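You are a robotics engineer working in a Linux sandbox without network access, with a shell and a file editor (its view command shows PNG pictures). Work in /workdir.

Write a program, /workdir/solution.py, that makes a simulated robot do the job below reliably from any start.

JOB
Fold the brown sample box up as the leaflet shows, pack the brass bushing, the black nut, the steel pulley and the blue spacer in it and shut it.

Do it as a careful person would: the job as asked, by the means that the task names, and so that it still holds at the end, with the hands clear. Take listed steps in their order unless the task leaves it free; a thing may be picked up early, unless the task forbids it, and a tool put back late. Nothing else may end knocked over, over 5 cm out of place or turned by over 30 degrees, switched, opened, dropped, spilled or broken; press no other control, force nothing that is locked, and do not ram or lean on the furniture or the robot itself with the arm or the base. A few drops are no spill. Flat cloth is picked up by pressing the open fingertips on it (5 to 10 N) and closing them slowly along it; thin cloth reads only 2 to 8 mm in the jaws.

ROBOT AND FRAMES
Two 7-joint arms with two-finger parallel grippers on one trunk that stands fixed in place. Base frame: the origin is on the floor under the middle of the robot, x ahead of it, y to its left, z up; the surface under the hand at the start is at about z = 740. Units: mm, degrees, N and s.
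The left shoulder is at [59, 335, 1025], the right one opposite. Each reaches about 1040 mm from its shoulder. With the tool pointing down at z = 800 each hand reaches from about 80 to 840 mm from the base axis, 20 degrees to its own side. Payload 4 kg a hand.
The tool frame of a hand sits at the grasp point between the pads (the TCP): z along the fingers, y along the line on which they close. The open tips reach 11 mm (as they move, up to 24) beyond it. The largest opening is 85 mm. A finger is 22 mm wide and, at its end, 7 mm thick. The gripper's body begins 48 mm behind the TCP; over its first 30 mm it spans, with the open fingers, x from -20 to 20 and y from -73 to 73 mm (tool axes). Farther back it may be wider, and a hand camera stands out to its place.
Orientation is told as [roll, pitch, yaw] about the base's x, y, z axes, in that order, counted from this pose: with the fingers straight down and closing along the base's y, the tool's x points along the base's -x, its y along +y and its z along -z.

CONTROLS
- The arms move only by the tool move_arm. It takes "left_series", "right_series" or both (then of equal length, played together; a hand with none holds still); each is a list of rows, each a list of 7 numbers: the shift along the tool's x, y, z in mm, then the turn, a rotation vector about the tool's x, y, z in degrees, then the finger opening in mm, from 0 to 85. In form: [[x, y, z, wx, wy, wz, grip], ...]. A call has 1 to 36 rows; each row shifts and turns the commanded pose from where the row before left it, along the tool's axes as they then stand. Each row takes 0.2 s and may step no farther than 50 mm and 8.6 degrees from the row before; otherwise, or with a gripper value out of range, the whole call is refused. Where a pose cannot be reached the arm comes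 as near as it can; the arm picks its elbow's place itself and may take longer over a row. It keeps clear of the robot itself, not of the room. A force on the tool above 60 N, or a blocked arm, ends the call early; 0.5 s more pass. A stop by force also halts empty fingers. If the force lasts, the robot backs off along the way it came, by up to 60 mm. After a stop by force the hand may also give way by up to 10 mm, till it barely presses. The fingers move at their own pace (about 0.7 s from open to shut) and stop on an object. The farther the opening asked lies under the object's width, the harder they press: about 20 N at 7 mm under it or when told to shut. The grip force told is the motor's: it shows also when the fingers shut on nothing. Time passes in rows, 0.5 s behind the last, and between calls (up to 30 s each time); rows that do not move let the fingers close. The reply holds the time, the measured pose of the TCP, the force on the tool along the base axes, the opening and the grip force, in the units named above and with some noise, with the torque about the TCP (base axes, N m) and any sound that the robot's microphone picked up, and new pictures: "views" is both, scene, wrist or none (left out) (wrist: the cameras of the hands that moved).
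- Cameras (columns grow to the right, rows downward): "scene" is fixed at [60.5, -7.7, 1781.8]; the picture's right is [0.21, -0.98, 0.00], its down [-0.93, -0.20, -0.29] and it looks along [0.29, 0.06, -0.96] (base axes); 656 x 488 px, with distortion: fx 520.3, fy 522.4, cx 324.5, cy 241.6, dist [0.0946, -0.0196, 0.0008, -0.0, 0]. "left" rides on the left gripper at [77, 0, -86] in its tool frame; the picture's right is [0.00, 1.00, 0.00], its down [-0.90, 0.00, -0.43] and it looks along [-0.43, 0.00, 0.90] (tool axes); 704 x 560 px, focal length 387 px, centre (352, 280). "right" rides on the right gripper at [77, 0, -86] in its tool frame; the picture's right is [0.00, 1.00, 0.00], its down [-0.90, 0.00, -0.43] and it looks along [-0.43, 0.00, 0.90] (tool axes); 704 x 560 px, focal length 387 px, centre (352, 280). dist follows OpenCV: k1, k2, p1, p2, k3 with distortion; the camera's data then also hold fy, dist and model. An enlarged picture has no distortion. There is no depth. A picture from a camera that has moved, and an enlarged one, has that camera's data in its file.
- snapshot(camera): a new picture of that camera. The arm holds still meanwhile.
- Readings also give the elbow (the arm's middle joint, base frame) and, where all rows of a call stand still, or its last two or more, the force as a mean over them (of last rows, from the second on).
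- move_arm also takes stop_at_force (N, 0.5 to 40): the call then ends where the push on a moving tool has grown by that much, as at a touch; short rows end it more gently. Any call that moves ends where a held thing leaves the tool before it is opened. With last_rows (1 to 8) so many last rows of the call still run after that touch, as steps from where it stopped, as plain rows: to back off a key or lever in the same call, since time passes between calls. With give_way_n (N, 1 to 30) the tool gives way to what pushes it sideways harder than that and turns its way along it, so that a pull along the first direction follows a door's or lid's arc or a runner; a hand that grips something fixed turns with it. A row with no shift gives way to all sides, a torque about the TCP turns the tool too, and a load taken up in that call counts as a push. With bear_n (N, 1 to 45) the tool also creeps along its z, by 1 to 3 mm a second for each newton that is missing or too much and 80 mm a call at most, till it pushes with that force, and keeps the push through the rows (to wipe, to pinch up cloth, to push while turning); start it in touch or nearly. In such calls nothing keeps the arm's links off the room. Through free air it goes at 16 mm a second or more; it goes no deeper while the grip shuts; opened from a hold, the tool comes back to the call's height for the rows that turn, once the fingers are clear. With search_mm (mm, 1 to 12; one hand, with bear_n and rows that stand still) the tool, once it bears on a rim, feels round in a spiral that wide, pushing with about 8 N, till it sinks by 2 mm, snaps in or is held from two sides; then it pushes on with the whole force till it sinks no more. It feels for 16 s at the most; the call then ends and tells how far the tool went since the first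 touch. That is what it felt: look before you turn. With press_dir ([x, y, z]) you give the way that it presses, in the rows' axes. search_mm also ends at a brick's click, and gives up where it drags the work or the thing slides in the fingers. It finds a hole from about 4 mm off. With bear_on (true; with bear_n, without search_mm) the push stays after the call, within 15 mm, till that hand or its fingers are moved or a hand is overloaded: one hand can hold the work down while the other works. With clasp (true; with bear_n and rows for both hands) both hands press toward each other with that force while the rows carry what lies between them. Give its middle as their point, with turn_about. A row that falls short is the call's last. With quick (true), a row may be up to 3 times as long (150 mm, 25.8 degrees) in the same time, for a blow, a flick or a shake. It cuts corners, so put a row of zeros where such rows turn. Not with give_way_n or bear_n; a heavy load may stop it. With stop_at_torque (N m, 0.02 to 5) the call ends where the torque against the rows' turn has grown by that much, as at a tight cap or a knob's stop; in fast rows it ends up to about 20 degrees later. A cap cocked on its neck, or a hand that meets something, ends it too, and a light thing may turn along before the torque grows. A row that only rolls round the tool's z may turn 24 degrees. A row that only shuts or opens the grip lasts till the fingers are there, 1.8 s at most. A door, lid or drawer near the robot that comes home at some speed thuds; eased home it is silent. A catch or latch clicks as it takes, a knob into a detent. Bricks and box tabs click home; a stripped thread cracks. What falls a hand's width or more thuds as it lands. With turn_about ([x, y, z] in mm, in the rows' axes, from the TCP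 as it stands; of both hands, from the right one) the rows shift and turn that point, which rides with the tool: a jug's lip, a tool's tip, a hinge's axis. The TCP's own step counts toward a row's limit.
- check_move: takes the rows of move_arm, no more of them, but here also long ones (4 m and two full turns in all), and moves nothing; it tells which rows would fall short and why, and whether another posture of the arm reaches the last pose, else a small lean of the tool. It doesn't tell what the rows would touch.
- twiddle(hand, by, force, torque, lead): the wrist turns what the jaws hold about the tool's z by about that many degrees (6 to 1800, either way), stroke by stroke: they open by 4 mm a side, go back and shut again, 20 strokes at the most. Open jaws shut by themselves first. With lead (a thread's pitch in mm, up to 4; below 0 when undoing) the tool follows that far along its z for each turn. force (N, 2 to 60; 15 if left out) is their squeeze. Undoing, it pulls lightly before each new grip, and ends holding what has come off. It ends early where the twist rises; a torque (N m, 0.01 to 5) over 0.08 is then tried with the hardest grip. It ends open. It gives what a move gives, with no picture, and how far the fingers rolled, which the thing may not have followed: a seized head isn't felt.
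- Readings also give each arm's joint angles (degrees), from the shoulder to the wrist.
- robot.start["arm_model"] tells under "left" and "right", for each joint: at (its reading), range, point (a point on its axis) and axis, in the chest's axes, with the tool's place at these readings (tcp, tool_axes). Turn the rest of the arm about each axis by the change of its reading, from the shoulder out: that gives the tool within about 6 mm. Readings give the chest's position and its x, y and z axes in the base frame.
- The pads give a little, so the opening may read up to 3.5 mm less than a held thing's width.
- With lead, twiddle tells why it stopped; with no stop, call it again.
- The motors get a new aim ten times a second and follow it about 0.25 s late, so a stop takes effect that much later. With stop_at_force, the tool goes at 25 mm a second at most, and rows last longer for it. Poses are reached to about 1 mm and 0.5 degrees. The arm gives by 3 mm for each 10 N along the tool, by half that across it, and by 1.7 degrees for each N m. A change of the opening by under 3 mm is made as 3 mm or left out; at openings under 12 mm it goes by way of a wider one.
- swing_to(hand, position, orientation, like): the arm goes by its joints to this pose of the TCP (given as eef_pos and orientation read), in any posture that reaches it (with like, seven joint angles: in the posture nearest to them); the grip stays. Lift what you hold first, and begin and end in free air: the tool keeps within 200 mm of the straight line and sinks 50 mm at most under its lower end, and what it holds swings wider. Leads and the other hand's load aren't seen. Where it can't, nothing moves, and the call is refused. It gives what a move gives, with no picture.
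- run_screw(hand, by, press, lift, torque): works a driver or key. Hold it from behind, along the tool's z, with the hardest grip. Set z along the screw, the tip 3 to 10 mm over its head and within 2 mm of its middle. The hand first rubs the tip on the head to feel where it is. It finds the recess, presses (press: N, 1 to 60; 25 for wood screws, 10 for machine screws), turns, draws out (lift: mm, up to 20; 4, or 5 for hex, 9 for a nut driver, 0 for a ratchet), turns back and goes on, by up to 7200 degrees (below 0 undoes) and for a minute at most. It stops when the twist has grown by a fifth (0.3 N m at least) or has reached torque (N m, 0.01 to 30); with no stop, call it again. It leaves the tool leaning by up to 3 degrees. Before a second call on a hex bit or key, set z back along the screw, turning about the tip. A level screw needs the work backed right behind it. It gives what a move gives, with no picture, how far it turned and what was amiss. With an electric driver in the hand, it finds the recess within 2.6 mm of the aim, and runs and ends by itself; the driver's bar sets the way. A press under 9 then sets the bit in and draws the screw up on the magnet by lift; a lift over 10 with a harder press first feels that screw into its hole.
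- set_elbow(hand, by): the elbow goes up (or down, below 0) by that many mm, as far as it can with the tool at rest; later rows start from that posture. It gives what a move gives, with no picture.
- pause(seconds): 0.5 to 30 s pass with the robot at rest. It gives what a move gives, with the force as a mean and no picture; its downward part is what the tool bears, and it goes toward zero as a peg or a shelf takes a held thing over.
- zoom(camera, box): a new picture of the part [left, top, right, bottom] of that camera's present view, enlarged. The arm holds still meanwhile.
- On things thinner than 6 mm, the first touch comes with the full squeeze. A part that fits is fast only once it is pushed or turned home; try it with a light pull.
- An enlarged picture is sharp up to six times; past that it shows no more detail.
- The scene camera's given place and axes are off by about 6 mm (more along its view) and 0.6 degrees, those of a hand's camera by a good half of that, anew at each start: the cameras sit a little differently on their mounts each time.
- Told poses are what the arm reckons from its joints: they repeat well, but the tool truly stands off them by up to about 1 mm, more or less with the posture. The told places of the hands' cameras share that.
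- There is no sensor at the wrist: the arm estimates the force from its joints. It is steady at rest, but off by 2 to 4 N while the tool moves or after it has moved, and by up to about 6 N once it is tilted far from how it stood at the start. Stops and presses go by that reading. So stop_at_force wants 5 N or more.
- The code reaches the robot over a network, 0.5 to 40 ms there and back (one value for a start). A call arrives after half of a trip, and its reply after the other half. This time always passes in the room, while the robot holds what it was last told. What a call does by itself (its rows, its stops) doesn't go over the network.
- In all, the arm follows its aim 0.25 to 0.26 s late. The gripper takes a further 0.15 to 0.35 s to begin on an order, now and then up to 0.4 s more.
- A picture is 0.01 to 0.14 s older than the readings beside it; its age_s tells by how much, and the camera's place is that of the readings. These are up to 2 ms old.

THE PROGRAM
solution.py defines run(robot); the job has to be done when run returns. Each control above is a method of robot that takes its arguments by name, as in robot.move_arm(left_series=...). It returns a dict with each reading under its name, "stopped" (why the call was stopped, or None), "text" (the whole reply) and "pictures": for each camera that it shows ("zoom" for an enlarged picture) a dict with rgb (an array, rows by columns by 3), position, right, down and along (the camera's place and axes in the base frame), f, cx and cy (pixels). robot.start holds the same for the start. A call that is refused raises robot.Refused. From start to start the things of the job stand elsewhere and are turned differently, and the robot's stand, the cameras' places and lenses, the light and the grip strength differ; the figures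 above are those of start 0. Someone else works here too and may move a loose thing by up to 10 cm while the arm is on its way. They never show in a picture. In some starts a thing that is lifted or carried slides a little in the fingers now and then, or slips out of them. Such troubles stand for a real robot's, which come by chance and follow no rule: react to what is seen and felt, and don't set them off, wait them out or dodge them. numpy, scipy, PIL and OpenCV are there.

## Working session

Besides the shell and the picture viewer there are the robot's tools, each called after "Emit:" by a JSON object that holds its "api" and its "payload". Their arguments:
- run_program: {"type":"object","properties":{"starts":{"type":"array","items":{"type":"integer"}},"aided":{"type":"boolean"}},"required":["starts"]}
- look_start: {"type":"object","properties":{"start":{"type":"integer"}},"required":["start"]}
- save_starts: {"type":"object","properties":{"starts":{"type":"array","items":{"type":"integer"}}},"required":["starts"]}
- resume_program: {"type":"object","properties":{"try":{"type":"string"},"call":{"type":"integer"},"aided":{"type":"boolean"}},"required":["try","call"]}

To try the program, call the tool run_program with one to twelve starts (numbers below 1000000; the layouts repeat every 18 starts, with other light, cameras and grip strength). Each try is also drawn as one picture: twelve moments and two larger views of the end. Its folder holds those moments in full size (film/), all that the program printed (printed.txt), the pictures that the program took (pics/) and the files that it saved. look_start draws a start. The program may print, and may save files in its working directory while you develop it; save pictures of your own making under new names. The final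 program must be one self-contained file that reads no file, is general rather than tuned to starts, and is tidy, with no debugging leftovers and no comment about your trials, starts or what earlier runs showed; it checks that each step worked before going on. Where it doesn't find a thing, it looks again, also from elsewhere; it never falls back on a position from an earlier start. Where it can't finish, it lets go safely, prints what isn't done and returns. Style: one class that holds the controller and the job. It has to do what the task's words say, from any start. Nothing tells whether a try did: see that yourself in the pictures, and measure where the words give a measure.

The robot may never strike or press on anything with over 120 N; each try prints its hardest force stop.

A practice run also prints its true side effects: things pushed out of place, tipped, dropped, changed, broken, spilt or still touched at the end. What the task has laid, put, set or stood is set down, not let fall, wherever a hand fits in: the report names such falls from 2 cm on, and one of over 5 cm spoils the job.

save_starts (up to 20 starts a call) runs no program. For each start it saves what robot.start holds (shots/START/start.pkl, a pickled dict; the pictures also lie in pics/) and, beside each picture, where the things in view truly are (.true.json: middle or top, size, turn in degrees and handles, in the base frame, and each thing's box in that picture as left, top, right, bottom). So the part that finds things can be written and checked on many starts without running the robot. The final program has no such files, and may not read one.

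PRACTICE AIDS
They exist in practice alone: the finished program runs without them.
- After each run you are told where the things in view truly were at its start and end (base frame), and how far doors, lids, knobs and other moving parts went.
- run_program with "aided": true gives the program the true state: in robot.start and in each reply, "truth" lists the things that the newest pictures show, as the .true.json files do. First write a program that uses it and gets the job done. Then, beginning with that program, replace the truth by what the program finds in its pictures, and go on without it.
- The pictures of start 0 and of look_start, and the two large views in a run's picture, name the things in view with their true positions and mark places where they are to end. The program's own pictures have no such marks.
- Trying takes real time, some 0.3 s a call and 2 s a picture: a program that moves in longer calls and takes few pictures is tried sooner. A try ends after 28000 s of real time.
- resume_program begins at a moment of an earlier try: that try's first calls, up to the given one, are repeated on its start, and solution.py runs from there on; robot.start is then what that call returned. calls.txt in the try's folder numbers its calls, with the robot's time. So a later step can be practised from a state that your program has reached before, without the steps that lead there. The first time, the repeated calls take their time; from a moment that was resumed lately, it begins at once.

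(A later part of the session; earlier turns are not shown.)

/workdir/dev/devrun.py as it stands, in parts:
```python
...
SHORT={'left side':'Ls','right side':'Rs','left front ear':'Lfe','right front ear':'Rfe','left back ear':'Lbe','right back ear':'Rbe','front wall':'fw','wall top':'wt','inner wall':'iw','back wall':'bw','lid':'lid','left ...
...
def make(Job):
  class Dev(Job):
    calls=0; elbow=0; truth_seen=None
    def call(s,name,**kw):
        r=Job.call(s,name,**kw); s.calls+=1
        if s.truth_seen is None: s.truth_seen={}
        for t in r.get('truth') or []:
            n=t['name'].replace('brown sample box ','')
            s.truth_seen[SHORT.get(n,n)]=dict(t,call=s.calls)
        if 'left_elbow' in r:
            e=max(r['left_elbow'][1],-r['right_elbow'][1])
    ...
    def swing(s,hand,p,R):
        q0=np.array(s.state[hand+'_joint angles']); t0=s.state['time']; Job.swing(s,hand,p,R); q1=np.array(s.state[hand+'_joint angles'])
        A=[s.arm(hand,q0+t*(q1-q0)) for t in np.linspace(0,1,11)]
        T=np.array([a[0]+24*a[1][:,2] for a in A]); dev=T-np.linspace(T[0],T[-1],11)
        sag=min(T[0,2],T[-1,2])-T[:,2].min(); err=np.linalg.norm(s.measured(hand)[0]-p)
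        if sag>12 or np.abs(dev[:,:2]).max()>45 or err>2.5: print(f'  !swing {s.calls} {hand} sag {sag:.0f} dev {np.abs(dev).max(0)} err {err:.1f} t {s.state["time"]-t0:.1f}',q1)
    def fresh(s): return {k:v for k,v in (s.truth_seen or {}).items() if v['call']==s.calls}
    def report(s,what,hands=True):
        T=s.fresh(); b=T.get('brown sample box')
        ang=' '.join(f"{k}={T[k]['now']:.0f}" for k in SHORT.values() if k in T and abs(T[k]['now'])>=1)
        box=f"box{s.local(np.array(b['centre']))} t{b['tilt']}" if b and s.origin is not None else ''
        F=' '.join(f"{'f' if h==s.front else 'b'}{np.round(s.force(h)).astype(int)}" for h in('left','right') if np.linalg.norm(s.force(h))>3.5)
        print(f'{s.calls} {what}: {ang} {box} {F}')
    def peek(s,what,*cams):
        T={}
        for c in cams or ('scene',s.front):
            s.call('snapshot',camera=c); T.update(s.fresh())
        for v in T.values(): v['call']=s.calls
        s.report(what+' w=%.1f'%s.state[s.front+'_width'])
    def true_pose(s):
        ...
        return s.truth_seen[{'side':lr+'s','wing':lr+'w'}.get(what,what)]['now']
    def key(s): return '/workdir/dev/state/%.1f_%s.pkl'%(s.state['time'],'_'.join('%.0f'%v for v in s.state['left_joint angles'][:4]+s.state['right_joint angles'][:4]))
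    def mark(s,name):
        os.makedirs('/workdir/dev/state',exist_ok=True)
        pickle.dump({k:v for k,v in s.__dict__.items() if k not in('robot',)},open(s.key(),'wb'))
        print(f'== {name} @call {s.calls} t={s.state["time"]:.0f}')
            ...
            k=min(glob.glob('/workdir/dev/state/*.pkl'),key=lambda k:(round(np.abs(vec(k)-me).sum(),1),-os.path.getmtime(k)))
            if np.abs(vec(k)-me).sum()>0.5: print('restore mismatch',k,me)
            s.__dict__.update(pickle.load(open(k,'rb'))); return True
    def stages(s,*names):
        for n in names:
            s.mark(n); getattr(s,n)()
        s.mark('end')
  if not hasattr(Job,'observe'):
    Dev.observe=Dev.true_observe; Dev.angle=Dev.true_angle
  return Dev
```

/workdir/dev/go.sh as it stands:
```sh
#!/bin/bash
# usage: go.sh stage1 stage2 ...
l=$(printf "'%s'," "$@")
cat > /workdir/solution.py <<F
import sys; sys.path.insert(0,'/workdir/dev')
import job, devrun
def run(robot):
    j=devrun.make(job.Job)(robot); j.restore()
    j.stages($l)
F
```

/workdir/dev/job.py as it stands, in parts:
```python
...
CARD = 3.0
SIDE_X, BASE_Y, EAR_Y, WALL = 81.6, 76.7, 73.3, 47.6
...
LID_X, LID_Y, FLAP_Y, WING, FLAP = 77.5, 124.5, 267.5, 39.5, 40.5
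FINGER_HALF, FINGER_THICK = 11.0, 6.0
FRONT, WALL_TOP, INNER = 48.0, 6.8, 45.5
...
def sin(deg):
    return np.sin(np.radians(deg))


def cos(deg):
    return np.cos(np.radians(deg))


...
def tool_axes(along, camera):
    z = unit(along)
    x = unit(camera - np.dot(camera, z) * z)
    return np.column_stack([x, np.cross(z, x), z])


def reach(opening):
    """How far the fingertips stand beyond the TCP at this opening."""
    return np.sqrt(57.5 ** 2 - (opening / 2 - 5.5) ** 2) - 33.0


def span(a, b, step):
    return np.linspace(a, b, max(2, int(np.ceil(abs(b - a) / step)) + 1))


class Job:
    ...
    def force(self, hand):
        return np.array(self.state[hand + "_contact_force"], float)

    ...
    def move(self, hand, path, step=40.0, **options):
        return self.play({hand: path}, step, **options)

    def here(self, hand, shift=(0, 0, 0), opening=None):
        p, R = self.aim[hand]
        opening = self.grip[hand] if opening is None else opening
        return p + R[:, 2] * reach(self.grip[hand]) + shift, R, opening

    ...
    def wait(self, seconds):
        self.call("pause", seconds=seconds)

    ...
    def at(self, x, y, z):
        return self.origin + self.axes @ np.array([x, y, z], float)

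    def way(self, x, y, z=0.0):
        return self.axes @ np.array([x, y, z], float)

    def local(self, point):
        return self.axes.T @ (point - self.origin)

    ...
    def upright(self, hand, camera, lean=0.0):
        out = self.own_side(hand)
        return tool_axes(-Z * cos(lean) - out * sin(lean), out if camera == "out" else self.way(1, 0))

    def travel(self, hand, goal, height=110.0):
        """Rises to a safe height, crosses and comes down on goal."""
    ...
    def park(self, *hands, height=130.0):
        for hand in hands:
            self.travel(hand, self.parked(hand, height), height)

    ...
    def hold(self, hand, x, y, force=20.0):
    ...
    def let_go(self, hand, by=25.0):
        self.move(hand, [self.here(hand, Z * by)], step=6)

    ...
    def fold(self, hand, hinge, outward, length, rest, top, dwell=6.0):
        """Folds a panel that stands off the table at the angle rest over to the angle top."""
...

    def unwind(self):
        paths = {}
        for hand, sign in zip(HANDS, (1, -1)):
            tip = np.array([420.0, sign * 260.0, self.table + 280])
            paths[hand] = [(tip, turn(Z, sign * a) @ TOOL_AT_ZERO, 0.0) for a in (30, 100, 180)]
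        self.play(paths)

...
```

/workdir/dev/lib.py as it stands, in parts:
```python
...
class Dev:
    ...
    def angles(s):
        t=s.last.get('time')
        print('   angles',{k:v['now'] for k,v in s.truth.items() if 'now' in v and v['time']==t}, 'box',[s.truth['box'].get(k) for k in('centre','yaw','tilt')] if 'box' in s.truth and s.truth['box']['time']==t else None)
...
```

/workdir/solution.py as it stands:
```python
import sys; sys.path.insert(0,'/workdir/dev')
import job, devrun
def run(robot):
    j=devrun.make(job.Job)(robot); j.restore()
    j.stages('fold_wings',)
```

Emit:
{"api": "resume_program", "payload": {"try": "037_start12", "call": 243, "aided": true}}

```text
start 12: the program ran to its end; ended at 584 s after 27 calls; force stops 0; side effects: none; picture: runs/040_start12/film.png
truly, at the start (base frame, mm): brown sample box middle [414.0, 45.0, 741.0], turned -178.0 degrees; brass bushing middle [615.0, 244.0, 750.0], turned 145.0 degrees; brown sample box inside top [414.0, 43.0, 743.0], turned -178.0 degrees; black nut middle [607.0, 132.0, 748.0], turned -98.0 degrees; steel pulley middle [294.0, -296.0, 749.0], turned -67.0 degrees; blue spacer middle [400.0, -359.0, 749.0], turned 98.0 degrees; brown sample box lid flap middle [422.0, -242.0, 741.0], turned to 0.0 degrees (shut 90.0, open 0.0); brown sample box left front ear middle [517.0, 150.0, 741.0], turned to -0.0 degrees (shut 90.0, open 0.0); brown sample box left lid wing middle [515.0, -152.0, 741.0], turned to 0.0 degrees (shut 90.0, open 0.0); brown sample box lid middle [419.0, -151.0, 741.0], turned to 0.0 degrees (shut 90.0, open 0.0); brown sample box inner wall middle [410.0, 200.0, 741.0], turned to 0.0 degrees (shut 90.0, open 0.0); brown sample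 box wall top middle [411.0, 173.0, 741.0], turned to -0.0 degrees (shut 90.0, open 0.0); brown sample box front wall middle [411.0, 146.0, 741.0], turned to -0.0 degrees (shut 90.0, open 0.0); brown sample box right lid wing middle [324.0, -157.0, 741.0], turned to 0.0 degrees (shut 90.0, open 0.0); brown sample box left side middle [520.0, 48.0, 741.0], turned to -0.0 degrees (shut 90.0, open 0.0); brown sample box back wall middle [417.0, -56.0, 741.0], turned to -0.0 degrees (shut 90.0, open 0.0)
truly, at the end (base frame, mm): brown sample box middle [439.0, 55.0, 742.0], turned -178.0 degrees; brass bushing middle [615.0, 244.0, 750.0], turned 145.0 degrees; brown sample box inside top [439.0, 53.0, 743.0], turned -178.0 degrees; black nut middle [607.0, 132.0, 748.0], turned -98.0 degrees; steel pulley middle [294.0, -296.0, 749.0], turned -67.0 degrees; blue spacer middle [400.0, -359.0, 749.0], turned 98.0 degrees; brown sample box lid flap middle [447.0, -216.0, 761.0], turned to 78.7 degrees (shut 90.0, open 0.0); brown sample box wall top middle [436.0, 128.0, 790.0], turned to 81.4 degrees (shut 90.0, open 0.0); brown sample box front wall middle [436.0, 132.0, 766.0], turned to 89.5 degrees (shut 90.0, open 0.0); brown sample box inner wall middle [437.0, 125.0, 767.0], turned to 97.7 degrees (shut 90.0, open 0.0); brown sample box left front ear middle [489.0, 130.0, 766.0], turned to 89.6 degrees (shut 90.0, open 0.0); brown sample box right lid wing middle [370.0, -147.0, 760.0], turned to 95.1 degrees (shut 90.0, open 0.0); brown sample box lid middle [445.0, -141.0, 741.0], turned to 0.1 degrees (shut 90.0, open 0.0); brown sample box left lid wing middle [521.0, -142.0, 760.0], turned to 94.4 degrees (shut 90.0, open 0.0); brown sample box right side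 middle [357.0, 52.0, 766.0], turned to 90.0 degrees (shut 90.0, open 0.0); brown sample box left side middle [521.0, 57.0, 766.0], turned to 88.8 degrees (shut 90.0, open 0.0)
truly, parts that move: brown sample box lid flap turns from 90 (shut) to 0 (open) degrees: 0 at the start, 0 to 78.8 on the way, 78.7 at the end; brown sample box left front ear turns from 90 (shut) to 0 (open) degrees: -0 at the start, -0 to 89.6 on the way, 89.6 at the end; brown sample box left lid wing turns from 90 (shut) to 0 (open) degrees: 0 at the start, 0 to 94.4 on the way, 94.4 at the end; brown sample box lid turns from 90 (shut) to 0 (open) degrees: 0 at the start, 0 to 0.2 on the way, 0.1 at the end; brown sample box inner wall turns from 90 (shut) to 0 (open) degrees: 0 at the start, 0 to 97.7 on the way, 97.7 at the end; brown sample box wall top turns from 90 (shut) to 0 (open) degrees: -0 at the start, -0 to 81.4 on the way, 81.4 at the end; brown sample box front wall turns from 90 (shut) to 0 (open) degrees: -0 at the start, -0 to 89.5 on the way, 89.5 at the end; brown sample box right lid wing turns from 90 (shut) to 0 (open) degrees: 0 at the start, 0 to 161.5 on the way, 95.1 at the end
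== fold_wings @call 243 t=520
  !swing 245 left sag 26 dev [25.5 27.  32.9] err 0.7 t 7.9 [  17.9   46.2  -37.    85.3   16.    39.4 -145.4]
249 hold 23.5: Ls=89 Rs=90 Lbe=91 Rbe=96 iw=98 Lw=94 flap=79 box[-0.3  0.3  1.7] t0 f[-10  11  38]
254 given 3.5: Ls=89 Rs=90 Lbe=91 Rbe=96 iw=98 Lw=94 flap=79 box[7.5 3.7 1.7] t0 f[-2  6 33] b[-20  -1  14]
255 lifted: Ls=89 Rs=90 Lbe=91 Rbe=96 iw=98 Lw=94 Rw=36 flap=79 box[10.5  3.8  1.7] t0 f[ 2  4 31] b[-16  -2   7]
256 released 7.6: Ls=89 Rs=90 Lbe=91 Rbe=96 iw=98 Lw=94 Rw=15 flap=79 box[10.5  3.8  1.7] t0 f[ 2  4 32]
257 squeezed: Ls=89 Rs=90 Lbe=91 Rbe=96 iw=98 Lw=94 Rw=15 flap=79 box[10.5  3.8  1.7] t0 f[ 2  4 31] b[-5  3  3]
258 60: Ls=89 Rs=90 Lbe=91 Rbe=96 iw=98 Lw=94 Rw=48 flap=79 box[10.5  3.8  1.7] t0 f[ 2  4 31] b[-6 -1  2]
260 folded: Ls=89 Rs=90 Lbe=91 Rbe=96 iw=98 Lw=94 Rw=162 flap=79 box[10.5  4.8  1.7] t0 f[ 2  4 31] b[-1  0  6]
  !swing 266 left sag 33 dev [24.6 24.  33. ] err 0.4 t 7.9 [ 32.4  20.9  25.4 114.1 -11.8  47.5  -3.1]
270 seen: Ls=89 Rs=90 Lfe=90 fw=90 wt=81 iw=98 Lw=94 Rw=95 flap=79 box[ 0.4 -0.4  1.7] t0 
== end @call 270 t=584
```

```bash
cd /workdir
python3 - <<'E'
s=open('dev/job.py').read()
a=s.index("    def unwind(self")
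s=s[:a]+'''    def on_lid(self, wall, lid, radius, out=0.0, x=0.0):
        """Point at radius from the lid's crease and out beyond its middle plane, for these two crease angles."""
        a = wall + lid
        return self.at(x, BASE_Y + BACK * cos(wall) + radius * cos(a) + out * sin(a),
                       CARD / 2 + BACK * sin(wall) + radius * sin(a) - out * cos(a))

    def lid_pusher(self, wall, lid, radius=118.0, gap=0.0, lean=40.0):
        R = self.upright(self.back, "far", lean)
        out = CARD / 2 + gap + 4.5 * abs(sin(wall + lid + lean - 180))
        return self.on_lid(wall, lid, radius, out), R, 0.0

    def lift_lid(self, top=42.0):
        hand, flap = self.back, self.angle("flap")

        def pinch(wall, opening, depth=20.0):
            tip = self.on_lid(wall, 0, LID + (FLAP - depth) * cos(flap), -(FLAP - depth) * sin(flap))
            return tip, self.upright(hand, "far", 90 - flap - wall), opening

        self.travel(hand, pinch(0, 30, -15))
        self.move(hand, [pinch(0, 30)], step=10)
        self.move(hand, [pinch(0, 0)] * 5)
        self.peek("pinched", "scene")
        self.move(hand, [pinch(a, 0) for a in span(0, top, 2)], step=10)
        self.peek("lifted", "scene")
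        self.move(hand, [pinch(a, 0) for a in span(top, 0.5 * (top - 9), 3)], step=10)
        self.move(hand, [pinch(a, 30, d) for a, d in [(0.5 * (top - 9), 20)] * 4 + [(0.5 * (top - 9), -25)]], step=15)
        self.peek("let go", "scene")

    def raise_back(self):
        self.hold(self.front, 0, -25, 20)
        self.lift_lid()
        hand = self.back
        self.travel(hand, self.lid_pusher(9, 0, 175), 140)
        self.move(hand, [self.lid_pusher(9, 0)] + [self.lid_pusher(a, 0) for a in span(9, 50, 3)], step=12)
        self.peek("50", "scene")
        self.move(hand, [self.lid_pusher(a, 0) for a in span(50, 90, 3)] + [self.lid_pusher(90, 12)], step=12)
        self.wait(5)
        self.peek("up", "scene", hand)
        self.move(hand, [self.lid_pusher(a, 0) for a in span(96, 45, 4)] + [self.lid_pusher(45, 0, 175)], step=15)
        self.peek("back", "scene", hand)

    def shut_test(self):
        hand = self.back
        self.let_go(self.front, 70)
        R = self.upright(self.front, "out", 30)
        top = lambda z: (self.at(0, -74, z) + R[:, 0] * -FINGER_HALF * 0, R, 0.0)
        self.move(self.front, [top(80), top(50)], step=6)
        self.peek("braced", "scene")
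        self.move(hand, [self.lid_pusher(a, 0) for a in span(45, 90, 4)], step=12)
        for a, b in ((0, 20), (20, 40), (40, 50)):
            self.move(hand, [self.lid_pusher(90, l) for l in span(a, b, 3)], step=12)
            self.peek(f"lid {b}", "scene", self.front)

'''+s[a:]
s=s.replace("FINGER_HALF, FINGER_THICK","BACK, LID = 47.8, 143.0\nFINGER_HALF, FINGER_THICK")
open('dev/job.py','w').write(s)
E
dev/go.sh raise_back shut_test
```

```text
(no output)
```

Emit:
{"api": "resume_program", "payload": {"try": "040_start12", "call": 270, "aided": true}}

```text
start 12: the program ran to its end; ended at 656 s after 41 calls; force stops 0; side effects: sample box flap is still touched; picture: runs/041_start12/film.png
truly, at the start (base frame, mm): brown sample box middle [414.0, 45.0, 741.0], turned -178.0 degrees; brass bushing middle [615.0, 244.0, 750.0], turned 145.0 degrees; brown sample box inside top [414.0, 43.0, 743.0], turned -178.0 degrees; black nut middle [607.0, 132.0, 748.0], turned -98.0 degrees; steel pulley middle [294.0, -296.0, 749.0], turned -67.0 degrees; blue spacer middle [400.0, -359.0, 749.0], turned 98.0 degrees; brown sample box lid flap middle [422.0, -242.0, 741.0], turned to 0.0 degrees (shut 90.0, open 0.0); brown sample box left front ear middle [517.0, 150.0, 741.0], turned to -0.0 degrees (shut 90.0, open 0.0); brown sample box left lid wing middle [515.0, -152.0, 741.0], turned to 0.0 degrees (shut 90.0, open 0.0); brown sample box lid middle [419.0, -151.0, 741.0], turned to 0.0 degrees (shut 90.0, open 0.0); brown sample box inner wall middle [410.0, 200.0, 741.0], turned to 0.0 degrees (shut 90.0, open 0.0); brown sample box wall top middle [411.0, 173.0, 741.0], turned to -0.0 degrees (shut 90.0, open 0.0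); brown sample box front wall middle [411.0, 146.0, 741.0], turned to -0.0 degrees (shut 90.0, open 0.0); brown sample box right lid wing middle [324.0, -157.0, 741.0], turned to 0.0 degrees (shut 90.0, open 0.0); brown sample box left side middle [520.0, 48.0, 741.0], turned to -0.0 degrees (shut 90.0, open 0.0); brown sample box back wall middle [417.0, -56.0, 741.0], turned to -0.0 degrees (shut 90.0, open 0.0)
truly, at the end (base frame, mm): brown sample box middle [432.0, 284.0, 753.0], turned -178.0 degrees; brass bushing middle [615.0, 244.0, 750.0], turned 145.0 degrees; black nut middle [607.0, 132.0, 748.0], turned -98.0 degrees; brown sample box lid flap middle [440.0, 61.0, 853.0], turned to 90.6 degrees (shut 90.0, open 0.0); brown sample box lid middle [438.0, 105.0, 794.0], turned to 27.4 degrees (shut 90.0, open 0.0); brown sample box right lid wing middle [363.0, 111.0, 810.0], turned to 95.1 degrees (shut 90.0, open 0.0); brown sample box back wall middle [435.0, 185.0, 746.0], turned to 19.1 degrees (shut 90.0, open 0.0); brown sample box left lid wing middle [513.0, 116.0, 810.0], turned to 94.3 degrees (shut 90.0, open 0.0); brown sample box left back ear middle [490.0, 210.0, 766.0], turned to 90.7 degrees (shut 90.0, open 0.0); brown sample box right back ear middle [380.0, 209.0, 766.0], turned to 95.5 degrees (shut 90.0, open 0.0); brown sample box right side middle [351.0, 278.0, 777.0], turned to 89.9 degrees (shut 90.0, open 0.0); brown sample box left side middle [514.0, 283.0, 777.0], turned to 88.8 degrees (shut 90.0, open 0.0); brown sample box wall top middle [430.0, 350.0, 812.0], turned to 82.5 degrees (shut 90.0, open 0.0); brown sample box inner wall middle [430.0, 349.0, 789.0], turned to 96.6 degrees (shut 90.0, open 0.0); brown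 sample box front wall middle [430.0, 356.0, 789.0], turned to 89.4 degrees (shut 90.0, open 0.0); brown sample box left front ear middle [483.0, 355.0, 789.0], turned to 89.6 degrees (shut 90.0, open 0.0)
truly, parts that move: brown sample box lid flap turns from 90 (shut) to 0 (open) degrees: 0 at the start, 0 to 90.7 on the way, 90.6 at the end; brown sample box left front ear turns from 90 (shut) to 0 (open) degrees: -0 at the start, -0 to 89.6 on the way, 89.6 at the end; brown sample box left lid wing turns from 90 (shut) to 0 (open) degrees: 0 at the start, 0 to 94.4 on the way, 94.3 at the end; brown sample box lid turns from 90 (shut) to 0 (open) degrees: 0 at the start, -0.4 to 57.2 on the way, 27.4 at the end; brown sample box inner wall turns from 90 (shut) to 0 (open) degrees: 0 at the start, 0 to 97.7 on the way, 96.6 at the end; brown sample box wall top turns from 90 (shut) to 0 (open) degrees: -0 at the start, -0 to 82.5 on the way, 82.5 at the end; brown sample box front wall turns from 90 (shut) to 0 (open) degrees: -0 at the start, -0 to 89.5 on the way, 89.4 at the end; brown sample box right lid wing turns from 90 (shut) to 0 (open) degrees: 0 at the start, 0 to 161.5 on the way, 95.1 at the end
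== raise_back @call 270 t=584
275 hold 10.5: Ls=89 Rs=90 Lfe=90 Lbe=91 Rbe=96 fw=90 wt=81 iw=98 flap=79 box[ 0.4 -0.4  0.7] t0 f[-6  2 22]
281 pinched w=0.0: Ls=89 Rs=90 Lfe=90 Rbe=96 fw=90 wt=81 iw=98 Rw=95 flap=79 box[ 0.4 -0.4  0.7] t0 f[-6  2 22]
283 lifted w=0.0: Ls=89 Rs=90 Lfe=90 Rbe=96 fw=90 wt=81 iw=98 lid=12 Lw=94 Rw=95 flap=76 box[0.4 0.6 0.7] t0 f[-4  1 21]
286 let go w=0.0: Ls=89 Rs=90 Lfe=90 Lbe=91 Rbe=96 fw=90 wt=81 iw=98 bw=9 flap=78 box[0.4 0.6 0.7] t0 f[-4  1 21]
  !swing 288 right sag 24 dev [31.2  8.8 23.9] err 0.5 t 3.9 [ -3.8  32.7  20.2 110.6 -50.6  69.8  56.8]
291 50 w=0.0: Ls=89 Rs=90 Lfe=90 Lbe=91 Rbe=96 fw=90 wt=81 iw=98 lid=41 flap=81 box[  2.9 -15.3   0.7] t0 f[-1  9 22] b[0 1 6]
295 up w=0.0: Ls=89 Rs=90 Lfe=90 Lbe=91 Rbe=96 fw=90 wt=81 iw=98 bw=51 lid=57 Rw=95 flap=79 box[  2.8 -13.3   0.7] t0 f[-1  6 22] b[-1  3  4]
298 back w=0.0: Ls=89 Rs=90 Lfe=90 Rfe=90 Lbe=91 Rbe=96 fw=90 wt=81 iw=98 bw=19 flap=79 box[  2.8 -13.3   0.7] t0 f[-1  6 22] b[-1  3  5]
== shut_test @call 298 t=638
301 braced w=0.0: Ls=89 Rs=90 Lfe=90 Rfe=90 Rbe=96 fw=90 wt=82 iw=97 lid=26 flap=79 box[  1.9 -17.4   0.7] t0 b[0 4 4]
305 lid 20 w=0.0: Ls=89 Rs=90 Lbe=91 Rbe=96 wt=82 bw=23 lid=33 Lw=94 Rw=95 flap=84 box[   1.8 -138.4    0.7] t0 b[-1  4  5]
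308 lid 40 w=0.0: Ls=89 Rs=90 Lbe=91 Rbe=96 fw=89 wt=82 iw=97 bw=19 lid=28 Lw=94 Rw=95 flap=88 box[   0.8 -201.5    4.7] t3 b[0 3 6]
311 lid 50 w=0.0: Ls=89 Rs=90 Lbe=91 Rbe=96 fw=89 wt=82 iw=97 bw=19 lid=27 Lw=94 Rw=95 flap=91 box[   0.7 -229.5   12.7] t9 b[-1  2  6]
== end @call 311 t=656
```

View /workdir/runs/041_start12/film.png

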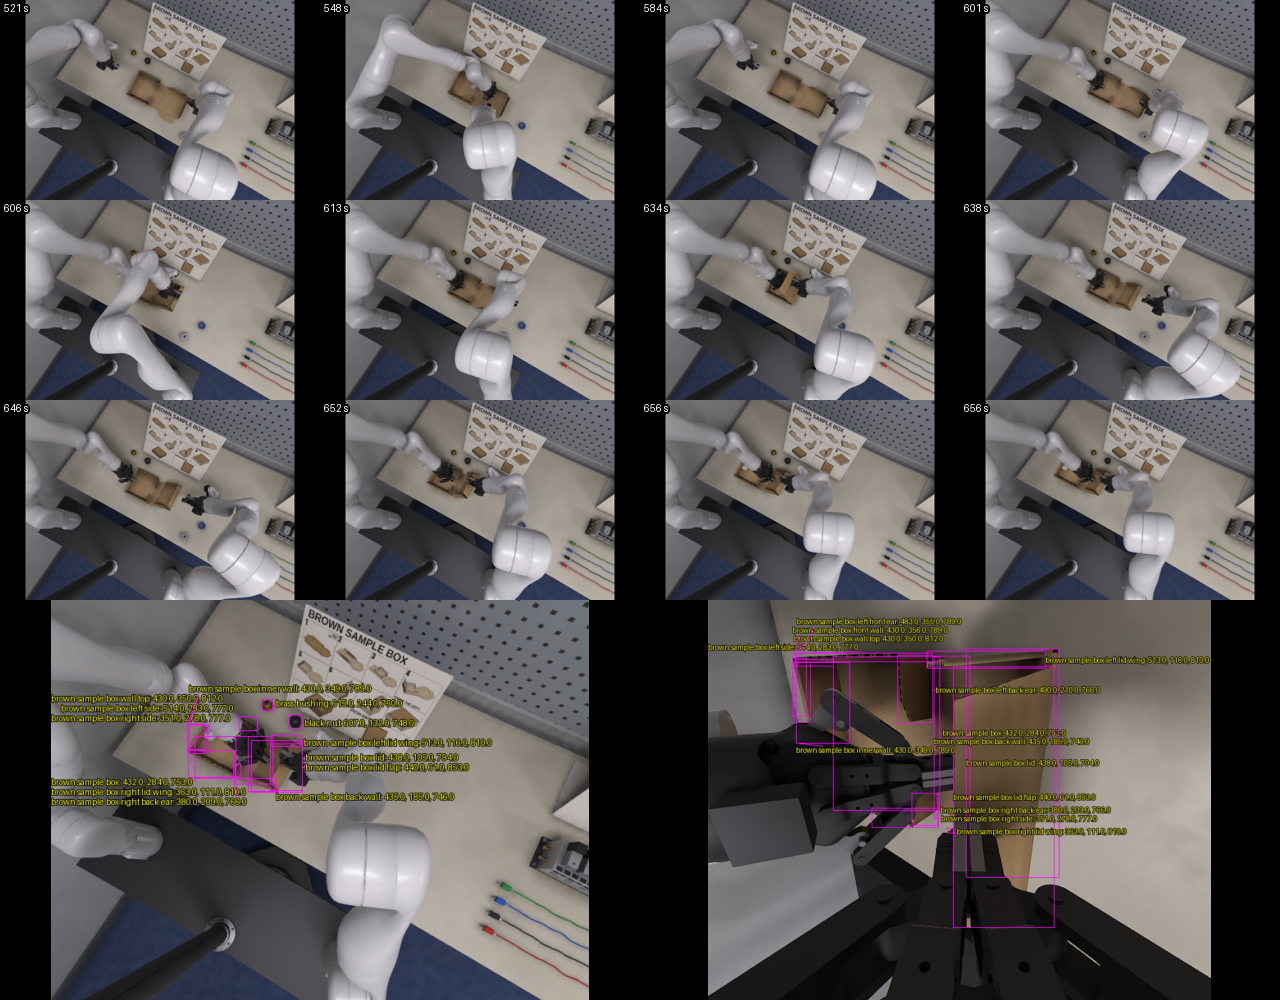

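```bash
cd /workdir; python3 - <<'E'
s=open('dev/job.py').read()
a=s.index("    def lid_pusher(self"); b=s.index("    def unwind(self")
s=s[:a]+'''    def lid_pusher(self, wall, lid, radius, gap=0.0, lean=50.0):
        """Fingertips on the lid's outer face, or under its far edge while that lies flatter than the fingers."""
        R = self.upright(self.back, "far", lean)
        slant = wall + lid + lean - 90
        if slant < 0:
            return self.on_lid(wall, lid, LID + CARD / 2, CARD / 2 + 6 + gap) + R[:, 2] * 22, R, 0.0
        return self.on_lid(wall, lid, radius, CARD / 2 + gap + 4.5 * abs(cos(slant))), R, 0.0

    def lift_lid(self, top=48.0):
        hand, flap = self.back, self.angle("flap")

        def pinch(wall, opening, depth=20.0):
            pull = np.interp(wall, [0, 6], [0, 3])
            tip = self.on_lid(wall, 0, LID + pull + (FLAP - depth) * cos(flap), -(FLAP - depth) * sin(flap))
            return tip, self.upright(hand, "far", 90 - flap - wall), opening

        self.travel(hand, pinch(0, 30, -15))
        self.move(hand, [pinch(0, 30)], step=10)
        self.move(hand, [pinch(0, 0)] * 5)
        self.move(hand, [pinch(a, 0) for a in span(0, top, 2)], step=10)
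        self.peek("lifted", "scene", hand, self.front)
        rest = 0.5 * (top - 9)
        self.move(hand, [pinch(a, 0) for a in span(top, rest, 3)], step=10)
        self.move(hand, [pinch(rest, 30)] * 4 + [pinch(rest, 30, -25)], step=15)
        self.peek("let go", "scene", hand, self.front)

    def raise_back(self):
        self.hold(self.front, 0, -25, 20)
        self.lift_lid()
        hand = self.back
        first = self.lid_pusher(9, 0, 0)
        self.travel(hand, (first[0] + self.way(0, 25), *first[1:]), 150)
        self.move(hand, [first] + [self.lid_pusher(a, 0, 120) for a in span(9, 55, 3)], step=12)
        self.peek("55", "scene", hand, self.front)
        self.move(hand, [self.lid_pusher(a, 0, np.interp(a, [55, 75], [120, 60])) for a in span(55, 75, 3)], step=12)
        self.peek("75", "scene", hand, self.front)
        self.move(hand, [self.lid_pusher(a, 0, 60) for a in span(75, 90, 3)] + [self.lid_pusher(90, 12, 60)], step=12)
        self.peek("90", "scene", hand, self.front)
        self.move(hand, [self.lid_pusher(90, 25, 60)], step=6)
        self.wait(5)
        self.peek("up", "scene", hand, self.front)
        self.mark("up")

'''+s[b:]
open('dev/job.py','w').write(s)
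s=open('dev/devrun.py').read()
s=s.replace("s.report(what+' w=%.1f'%s.state[s.front+'_width'])","s.report(what)")
s=s.replace("""ang=' '.join(f"{k}={T[k]['now']:.0f}" for k in SHORT.values() if k in T and abs(T[k]['now'])>=1)""","""ang=' '.join(f"{k}={T[k]['now']:.0f}" for k in SHORT.values() if k in T and abs(T[k]['now']-s.shown.get(k,0))>=1.5)
        s.shown={**s.shown,**{k:T[k]['now'] for k in SHORT.values() if k in T and abs(T[k]['now']-s.shown.get(k,0))>=1.5}}""")
s=s.replace("calls=0; elbow=0;","calls=0; shown={}; elbow=0;")
s=s.replace("if sag>12 or","if sag>36 or")
open('dev/devrun.py','w').write(s)
E
dev/go.sh raise_back
```

```text
(no output)
```

Emit:
{"api": "resume_program", "payload": {"try": "040_start12", "call": 270, "aided": true}}

```text
start 12: the program ran to its end; ended at 639 s after 39 calls; force stops 0; side effects: sample box is still touched; sample box lid is still touched; picture: runs/042_start12/film.png
truly, at the start (base frame, mm): brown sample box middle [414.0, 45.0, 741.0], turned -178.0 degrees; brass bushing middle [615.0, 244.0, 750.0], turned 145.0 degrees; brown sample box inside top [414.0, 43.0, 743.0], turned -178.0 degrees; black nut middle [607.0, 132.0, 748.0], turned -98.0 degrees; steel pulley middle [294.0, -296.0, 749.0], turned -67.0 degrees; blue spacer middle [400.0, -359.0, 749.0], turned 98.0 degrees; brown sample box lid flap middle [422.0, -242.0, 741.0], turned to 0.0 degrees (shut 90.0, open 0.0); brown sample box left front ear middle [517.0, 150.0, 741.0], turned to -0.0 degrees (shut 90.0, open 0.0); brown sample box left lid wing middle [515.0, -152.0, 741.0], turned to 0.0 degrees (shut 90.0, open 0.0); brown sample box lid middle [419.0, -151.0, 741.0], turned to 0.0 degrees (shut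 90.0, open 0.0); brown sample box inner wall middle [410.0, 200.0, 741.0], turned to 0.0 degrees (shut 90.0, open 0.0); brown sample box wall top middle [411.0, 173.0, 741.0], turned to -0.0 degrees (shut 90.0, open 0.0); brown sample box front wall middle [411.0, 146.0, 741.0], turned to -0.0 degrees (shut 90.0, open 0.0); brown sample box right lid wing middle [324.0, -157.0, 741.0], turned to 0.0 degrees (shut 90.0, open 0.0); brown sample box left side middle [520.0, 48.0, 741.0], turned to -0.0 degrees (shut 90.0, open 0.0); brown sample box back wall middle [417.0, -56.0, 741.0], turned to -0.0 degrees (shut 90.0, open 0.0)
truly, at the end (base frame, mm): brown sample box middle [440.0, 53.0, 741.0], turned -178.0 degrees; brass bushing middle [615.0, 244.0, 750.0], turned 145.0 degrees; black nut middle [607.0, 132.0, 748.0], turned -98.0 degrees; steel pulley middle [294.0, -296.0, 749.0], turned -67.0 degrees; brown sample box lid middle [442.0, 8.0, 854.0], turned to 25.0 degrees (shut 90.0, open 0.0); brown sample box inner wall middle [438.0, 123.0, 767.0], turned to 97.6 degrees (shut 90.0, open 0.0); brown sample box front wall middle [438.0, 130.0, 766.0], turned to 89.5 degrees (shut 90.0, open 0.0); brown sample box wall top middle [438.0, 126.0, 790.0], turned to 81.4 degrees (shut 90.0, open 0.0); brown sample box right side middle [359.0, 50.0, 766.0], turned to 89.9 degrees (shut 90.0, open 0.0); brown sample box left side middle [522.0, 56.0, 766.0], turned to 88.8 degrees (shut 90.0, open 0.0); brown sample box right lid wing middle [366.0, 23.0, 849.0], turned to 95.1 degrees (shut 90.0, open 0.0); brown sample box left lid wing middle [517.0, 28.0, 849.0], turned to 94.3 degrees (shut 90.0, open 0.0); brown sample box lid flap middle [440.0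, 58.0, 914.0], turned to 77.7 degrees (shut 90.0, open 0.0); brown sample box back wall middle [443.0, -23.0, 766.0], turned to 90.7 degrees (shut 90.0, open 0.0); brown sample box left back ear middle [498.0, -17.0, 766.0], turned to 93.5 degrees (shut 90.0, open 0.0); leaflet middle [747.0, -17.0, 873.0], turned -91.0 degrees
truly, parts that move: brown sample box lid flap turns from 90 (shut) to 0 (open) degrees: 0 at the start, 0 to 78.8 on the way, 77.7 at the end; brown sample box left front ear turns from 90 (shut) to 0 (open) degrees: -0 at the start, -0 to 89.6 on the way, 89.6 at the end; brown sample box left lid wing turns from 90 (shut) to 0 (open) degrees: 0 at the start, 0 to 94.4 on the way, 94.3 at the end; brown sample box lid turns from 90 (shut) to 0 (open) degrees: 0 at the start, -0.4 to 25 on the way, 25 at the end; brown sample box inner wall turns from 90 (shut) to 0 (open) degrees: 0 at the start, 0 to 97.7 on the way, 97.6 at the end; brown sample box wall top turns from 90 (shut) to 0 (open) degrees: -0 at the start, -0 to 81.4 on the way, 81.4 at the end; brown sample box front wall turns from 90 (shut) to 0 (open) degrees: -0 at the start, -0 to 89.5 on the way, 89.5 at the end; brown sample box right lid wing turns from 90 (shut) to 0 (open) degrees: 0 at the start, 0 to 95.1 on the way, 95.1 at the end
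== raise_back @call 270 t=584
275 hold 10.7: Ls=89 Rs=90 Lfe=90 Lbe=91 Rbe=96 fw=90 wt=81 iw=98 flap=79 box[ 0.4 -0.4  0.7] t0 f[-6  2 22]
284 lifted: bw=42 lid=10 Lw=94 Rw=95 flap=74 box[0.3 1.6 0.7] t0 f[-4 -1 21] b[ 1  0 -7]
289 let go: bw=13 lid=-0 flap=77 box[1.3 1.6 0.7] t0 f[-4 -2 20]
  !swing 291 right sag 34 dev [51.8 12.1 34.1] err 0.5 t 4.5 [ -3.9  37.2  23.8 111.  -57.7  78.8  64.6]
296 55: lid=11 box[1.3 1.6 0.7] t0 f[-4 -2 20] b[0 4 4]
300 75: bw=72 lid=8 box[1.3 1.6 0.7] t0 f[-3 -2 20] b[0 2 6]
304 90: bw=91 lid=12 box[1.3 1.6 0.7] t0 f[-4 -1 20] b[1 2 5]
309 up: Lbe=94 lid=25 box[1.3 1.6 0.7] t0 f[-3 -1 20] b[-1  1  5]
== up @call 309 t=639
== end @call 309 t=639
```

```bash
cd /workdir; python3 - <<'E'
s=open('dev/job.py').read()
s=s.replace('''        self.mark("up")
''','''        self.mark("up")

    def release_back(self):
        hand = self.back
        self.move(hand, [self.lid_pusher(a, 8, 60, lean=60) for a in span(96, 55, 4)]
                  + [self.lid_pusher(45, 8, 60, 10, 65), self.here(hand, self.way(0, 170, 10))], step=15)
        self.peek("back", "scene", hand, self.front)
        self.park(self.front)
        self.observe()

    def pack_part(self, name, slot):
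        diameter, height = PARTS[name]
        spot = self.find_part(name)
        hand = "left" if spot[1] > self.origin[1] else "right"
        R = tool_axes(-Z, self.way(0, -1))
        level = lambda point, z: np.array([*point[:2], self.table + z])
        grasp = lambda point, z, opening: (level(point, z) + Z * (reach(diameter) - reach(opening)), R, opening)
        self.travel(hand, grasp(spot, 6, diameter + 24), 230 if hand == self.back else 110)
        self.wait(1)
        before = self.force(hand)
        self.move(hand, [grasp(spot, 6, diameter - 10)] * 5)
        self.move(hand, [grasp(spot, 70, diameter - 10)], step=15)
        self.wait(1)
        print(name, self.state[hand + "_width"], self.state[hand + "_gripper_force"], self.force(hand) - before)
        goal = self.at(*slot, 0)
        route = [self.at(150, max(self.local(spot)[1], 30), 0), self.at(150, 30, 0)] if self.local(spot)[1] > 60 else []
        self.move(hand, [grasp(p, 70, diameter - 10) for p in route + [goal]] + [grasp(goal, 18, diameter - 10)], step=25)
        self.move(hand, [grasp(goal, 6 + CARD - 3, diameter - 10)], step=3, stop_at_force=6)
        self.report(f"down {self.local(self.tip(hand))}")
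        p, _ = self.aim[hand]
        loose = (p + R[:, 2] * reach(diameter + 7), R, diameter + 7)
        self.move(hand, [loose] * 4)
        self.move(hand, [self.here(hand, Z * 80)], step=15)
        self.park(hand, height=130 if hand == self.front else 240)

    def pack(self):
        for name, slot in zip(PARTS, ((-30, -26), (30, -26), (-31, 30), (31, 30))):
            self.pack_part(name, slot)
        self.observe()
''')
s=s.replace("FINGER_HALF, FINGER_THICK",'''PARTS = {"brass bushing": (38, 20), "black nut": (40, 17), "steel pulley": (44, 18), "blue spacer": (42, 18)}
FINGER_HALF, FINGER_THICK''',1)
open('dev/job.py','w').write(s)
s=open('dev/devrun.py').read()
s=s.replace("    def key(s):","    def true_part(s,name): return np.array(s.truth_seen[name]['centre'],float)\n    def key(s):")
s=s.replace("Dev.angle=Dev.true_angle","Dev.angle=Dev.true_angle; Dev.find_part=Dev.true_part")
open('dev/devrun.py','w').write(s)
E
dev/go.sh release_back pack
```

```text
(no output)
```

Emit:
{"api": "resume_program", "payload": {"try": "042_start12", "call": 309, "aided": true}}

```text
start 12: the program ran to its end; ended at 789 s after 70 calls; force stops 0; side effects: steel pulley was let fall 3 cm into its place; picture: runs/043_start12/film.png
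truly, at the start (base frame, mm): brown sample box middle [414.0, 45.0, 741.0], turned -178.0 degrees; brass bushing middle [615.0, 244.0, 750.0], turned 145.0 degrees; brown sample box inside top [414.0, 43.0, 743.0], turned -178.0 degrees; black nut middle [607.0, 132.0, 748.0], turned -98.0 degrees; steel pulley middle [294.0, -296.0, 749.0], turned -67.0 degrees; blue spacer middle [400.0, -359.0, 749.0], turned 98.0 degrees; brown sample box lid flap middle [422.0, -242.0, 741.0], turned to 0.0 degrees (shut 90.0, open 0.0); brown sample box left front ear middle [517.0, 150.0, 741.0], turned to -0.0 degrees (shut 90.0, open 0.0); brown sample box left lid wing middle [515.0, -152.0, 741.0], turned to 0.0 degrees (shut 90.0, open 0.0); brown sample box lid middle [419.0, -151.0, 741.0], turned to 0.0 degrees (shut 90.0, open 0.0); brown sample box inner wall middle [410.0, 200.0, 741.0], turned to 0.0 degrees (shut 90.0, open 0.0); brown sample box wall top middle [411.0, 173.0, 741.0], turned to -0.0 degrees (shut 90.0, open 0.0); brown sample box front wall middle [411.0, 146.0, 741.0], turned to -0.0 degrees (shut 90.0, open 0.0); brown sample box right lid wing middle [324.0, -157.0, 741.0], turned to 0.0 degrees (shut 90.0, open 0.0); brown sample box left side middle [520.0, 48.0, 741.0], turned to -0.0 degrees (shut 90.0, open 0.0); brown sample box back wall middle [417.0, -56.0, 741.0], turned to -0.0 degrees (shut 90.0, open 0.0)
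truly, at the end (base frame, mm): brown sample box middle [440.0, 54.0, 741.0], turned -178.0 degrees; brass bushing middle [615.0, 244.0, 750.0], turned 145.0 degrees; brown sample box inside top [440.0, 52.0, 743.0], turned -178.0 degrees; black nut middle [469.0, 81.0, 751.0], turned -99.0 degrees; steel pulley middle [591.0, -63.0, 749.0], turned -72.0 degrees; blue spacer middle [471.0, 25.0, 752.0], turned 98.0 degrees; brown sample box wall top middle [438.0, 127.0, 790.0], turned to 81.4 degrees (shut 90.0, open 0.0); brown sample box lid flap middle [446.0, -126.0, 907.0], turned to 77.7 degrees (shut 90.0, open 0.0); brown sample box front wall middle [437.0, 130.0, 766.0], turned to 89.5 degrees (shut 90.0, open 0.0); brown sample box inner wall middle [438.0, 123.0, 767.0], turned to 97.6 degrees (shut 90.0, open 0.0); brown sample box left front ear middle [490.0, 129.0, 766.0], turned to 89.6 degrees (shut 90.0, open 0.0); brown sample box lid middle [445.0, -98.0, 834.0], turned to 10.4 degrees (shut 90.0, open 0.0); brown sample box right side middle [359.0, 51.0, 766.0], turned to 89.9 degrees (shut 90.0, open 0.0); brown sample box left side middle [522.0, 56.0, 766.0], turned to 88.8 degrees (shut 90.0, open 0.0); brown sample box left lid wing middle [520.0, -83.0, 847.0], turned to 94.3 degrees (shut 90.0, open 0.0); brown sample box right lid wing middle [369.0, -88.0, 847.0], turned to 95.1 degrees (shut 90.0, open 0.0)
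truly, parts that move: brown sample box lid flap turns from 90 (shut) to 0 (open) degrees: 0 at the start, 0 to 78.8 on the way, 77.7 at the end; brown sample box left front ear turns from 90 (shut) to 0 (open) degrees: -0 at the start, -0 to 89.6 on the way, 89.6 at the end; brown sample box left lid wing turns from 90 (shut) to 0 (open) degrees: 0 at the start, 0 to 94.4 on the way, 94.3 at the end; brown sample box lid turns from 90 (shut) to 0 (open) degrees: 0 at the start, -0.4 to 25 on the way, 10.4 at the end; brown sample box inner wall turns from 90 (shut) to 0 (open) degrees: 0 at the start, 0 to 97.7 on the way, 97.6 at the end; brown sample box wall top turns from 90 (shut) to 0 (open) degrees: -0 at the start, -0 to 81.4 on the way, 81.4 at the end; brown sample box front wall turns from 90 (shut) to 0 (open) degrees: -0 at the start, -0 to 89.5 on the way, 89.5 at the end; brown sample box right lid wing turns from 90 (shut) to 0 (open) degrees: 0 at the start, 0 to 95.1 on the way, 95.1 at the end
== release_back @call 309 t=639
313 back: Lbe=91 bw=45 lid=11 box[1.3 1.6 0.7] t0 f[-3 -1 20] b[0 4 4]
319 seen:  box[ 0.  -0.3  0.7] t0 b[0 4 4]
== pack @call 319 t=651
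brass bushing 27.6 0.0 [-1.3 -0.6 -1. ]
328 down [-29.9 -26.    4.3]:  box[ 0.  -0.3  0.7] t0 b[0 4 4]
black nut 39.3 20.6 [ 0.2 -1.2 -2.1]
342 down [ 30.2 -26.3   8.4]:  box[ 0.  -0.3  0.7] t0 b[0 4 4]
steel pulley 43.2 19.4 [ 1.1  1.6 -1.8]
  !355  right hand out of reach, approached as far as the arm can: row 23 (row 23: joint 1 at its end (1 is at the shoulder); short by 21.0 mm and 0.0 degrees)
357 down [151.1 122.8  38.8]:  box[ 0.  -0.3  0.7] t0 
  !359  right hand out of reach, approached as far as the arm can: row 6 (row 6: joint 1 at its end (1 is at the shoulder); short by 14.0 mm and 0.0 degrees)
  !360  right hand out of reach, approached as far as the arm can: row 1 (row 1: joint 1 at its end (1 is at the shoulder); short by 10.0 mm and 0.0 degrees)
  !swing 361 right sag 0 dev [ 45.3 114.4 278.1] err 0.7 t 6.9 [36.4 16.2 35.4 98.1 -9.9 69.1  3.8]
blue spacer 41.7 22.0 [-0.2  1.5 -0.9]
371 down [30.8 29.8  7.8]:  box[ 0.  -0.3  0.7] t0 f[-3 -2  2]
379 seen:  box[-0.1 -0.4  0.7] t0 f[-2 -3  2]
== end @call 379 t=789
```

```bash
cd /workdir; python3 - <<'E'
import pickle,json,cv2,numpy as np
s=pickle.load(open('shots/12/start.pkl','rb'))
print(s['arm_model']['left']['range'],s['arm_model']['right']['range'])
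import glob
tiles={}
for f in glob.glob('runs/0*/pics/*.true.json')+glob.glob('shots/*/pics/*.true.json'):
    if 'scene' in f: continue
    d=json.load(open(f))
    for t in (d if isinstance(d,list) else d.get('things')):
        if t['name'] in('brass bushing','black nut','steel pulley','blue spacer'):
            b=t['box']
            if b[0]>3 and b[1]>3 and b[2]<700 and b[3]<450: tiles.setdefault(t['name'],[]).append((b[2]-b[0],f,b))
rows=[]
for n,v in tiles.items():
    v.sort(reverse=True); r=[]
    for w,f,b in v[:7]:
        im=cv2.imread(f.replace('.true.json','.png')); c=((b[0]+b[2])//2,(b[1]+b[3])//2); h=int(w*.75)
        r.append(cv2.resize(cv2.getRectSubPix(im,(2*h,2*h),c),(170,170),interpolation=cv2.INTER_CUBIC))
    while len(r)<7: r.append(r[0]*0)
    rows.append(np.hstack(r))
cv2.imwrite('pics/a.png',np.vstack(rows))
E
```

```text
[[-175.0, 175.0], [-126.0, 126.0], [-175.0, 175.0], [2.0, 145.0], [-175.0, 175.0], [-117.0, 117.0], [-175.0, 175.0]] [[-175.0, 175.0], [-126.0, 126.0], [-175.0, 175.0], [2.0, 145.0], [-175.0, 175.0], [-117.0, 117.0], [-175.0, 175.0]]Traceback (most recent call last):
  File "<stdin>", line 11, in <module>
KeyError: 'box'
```

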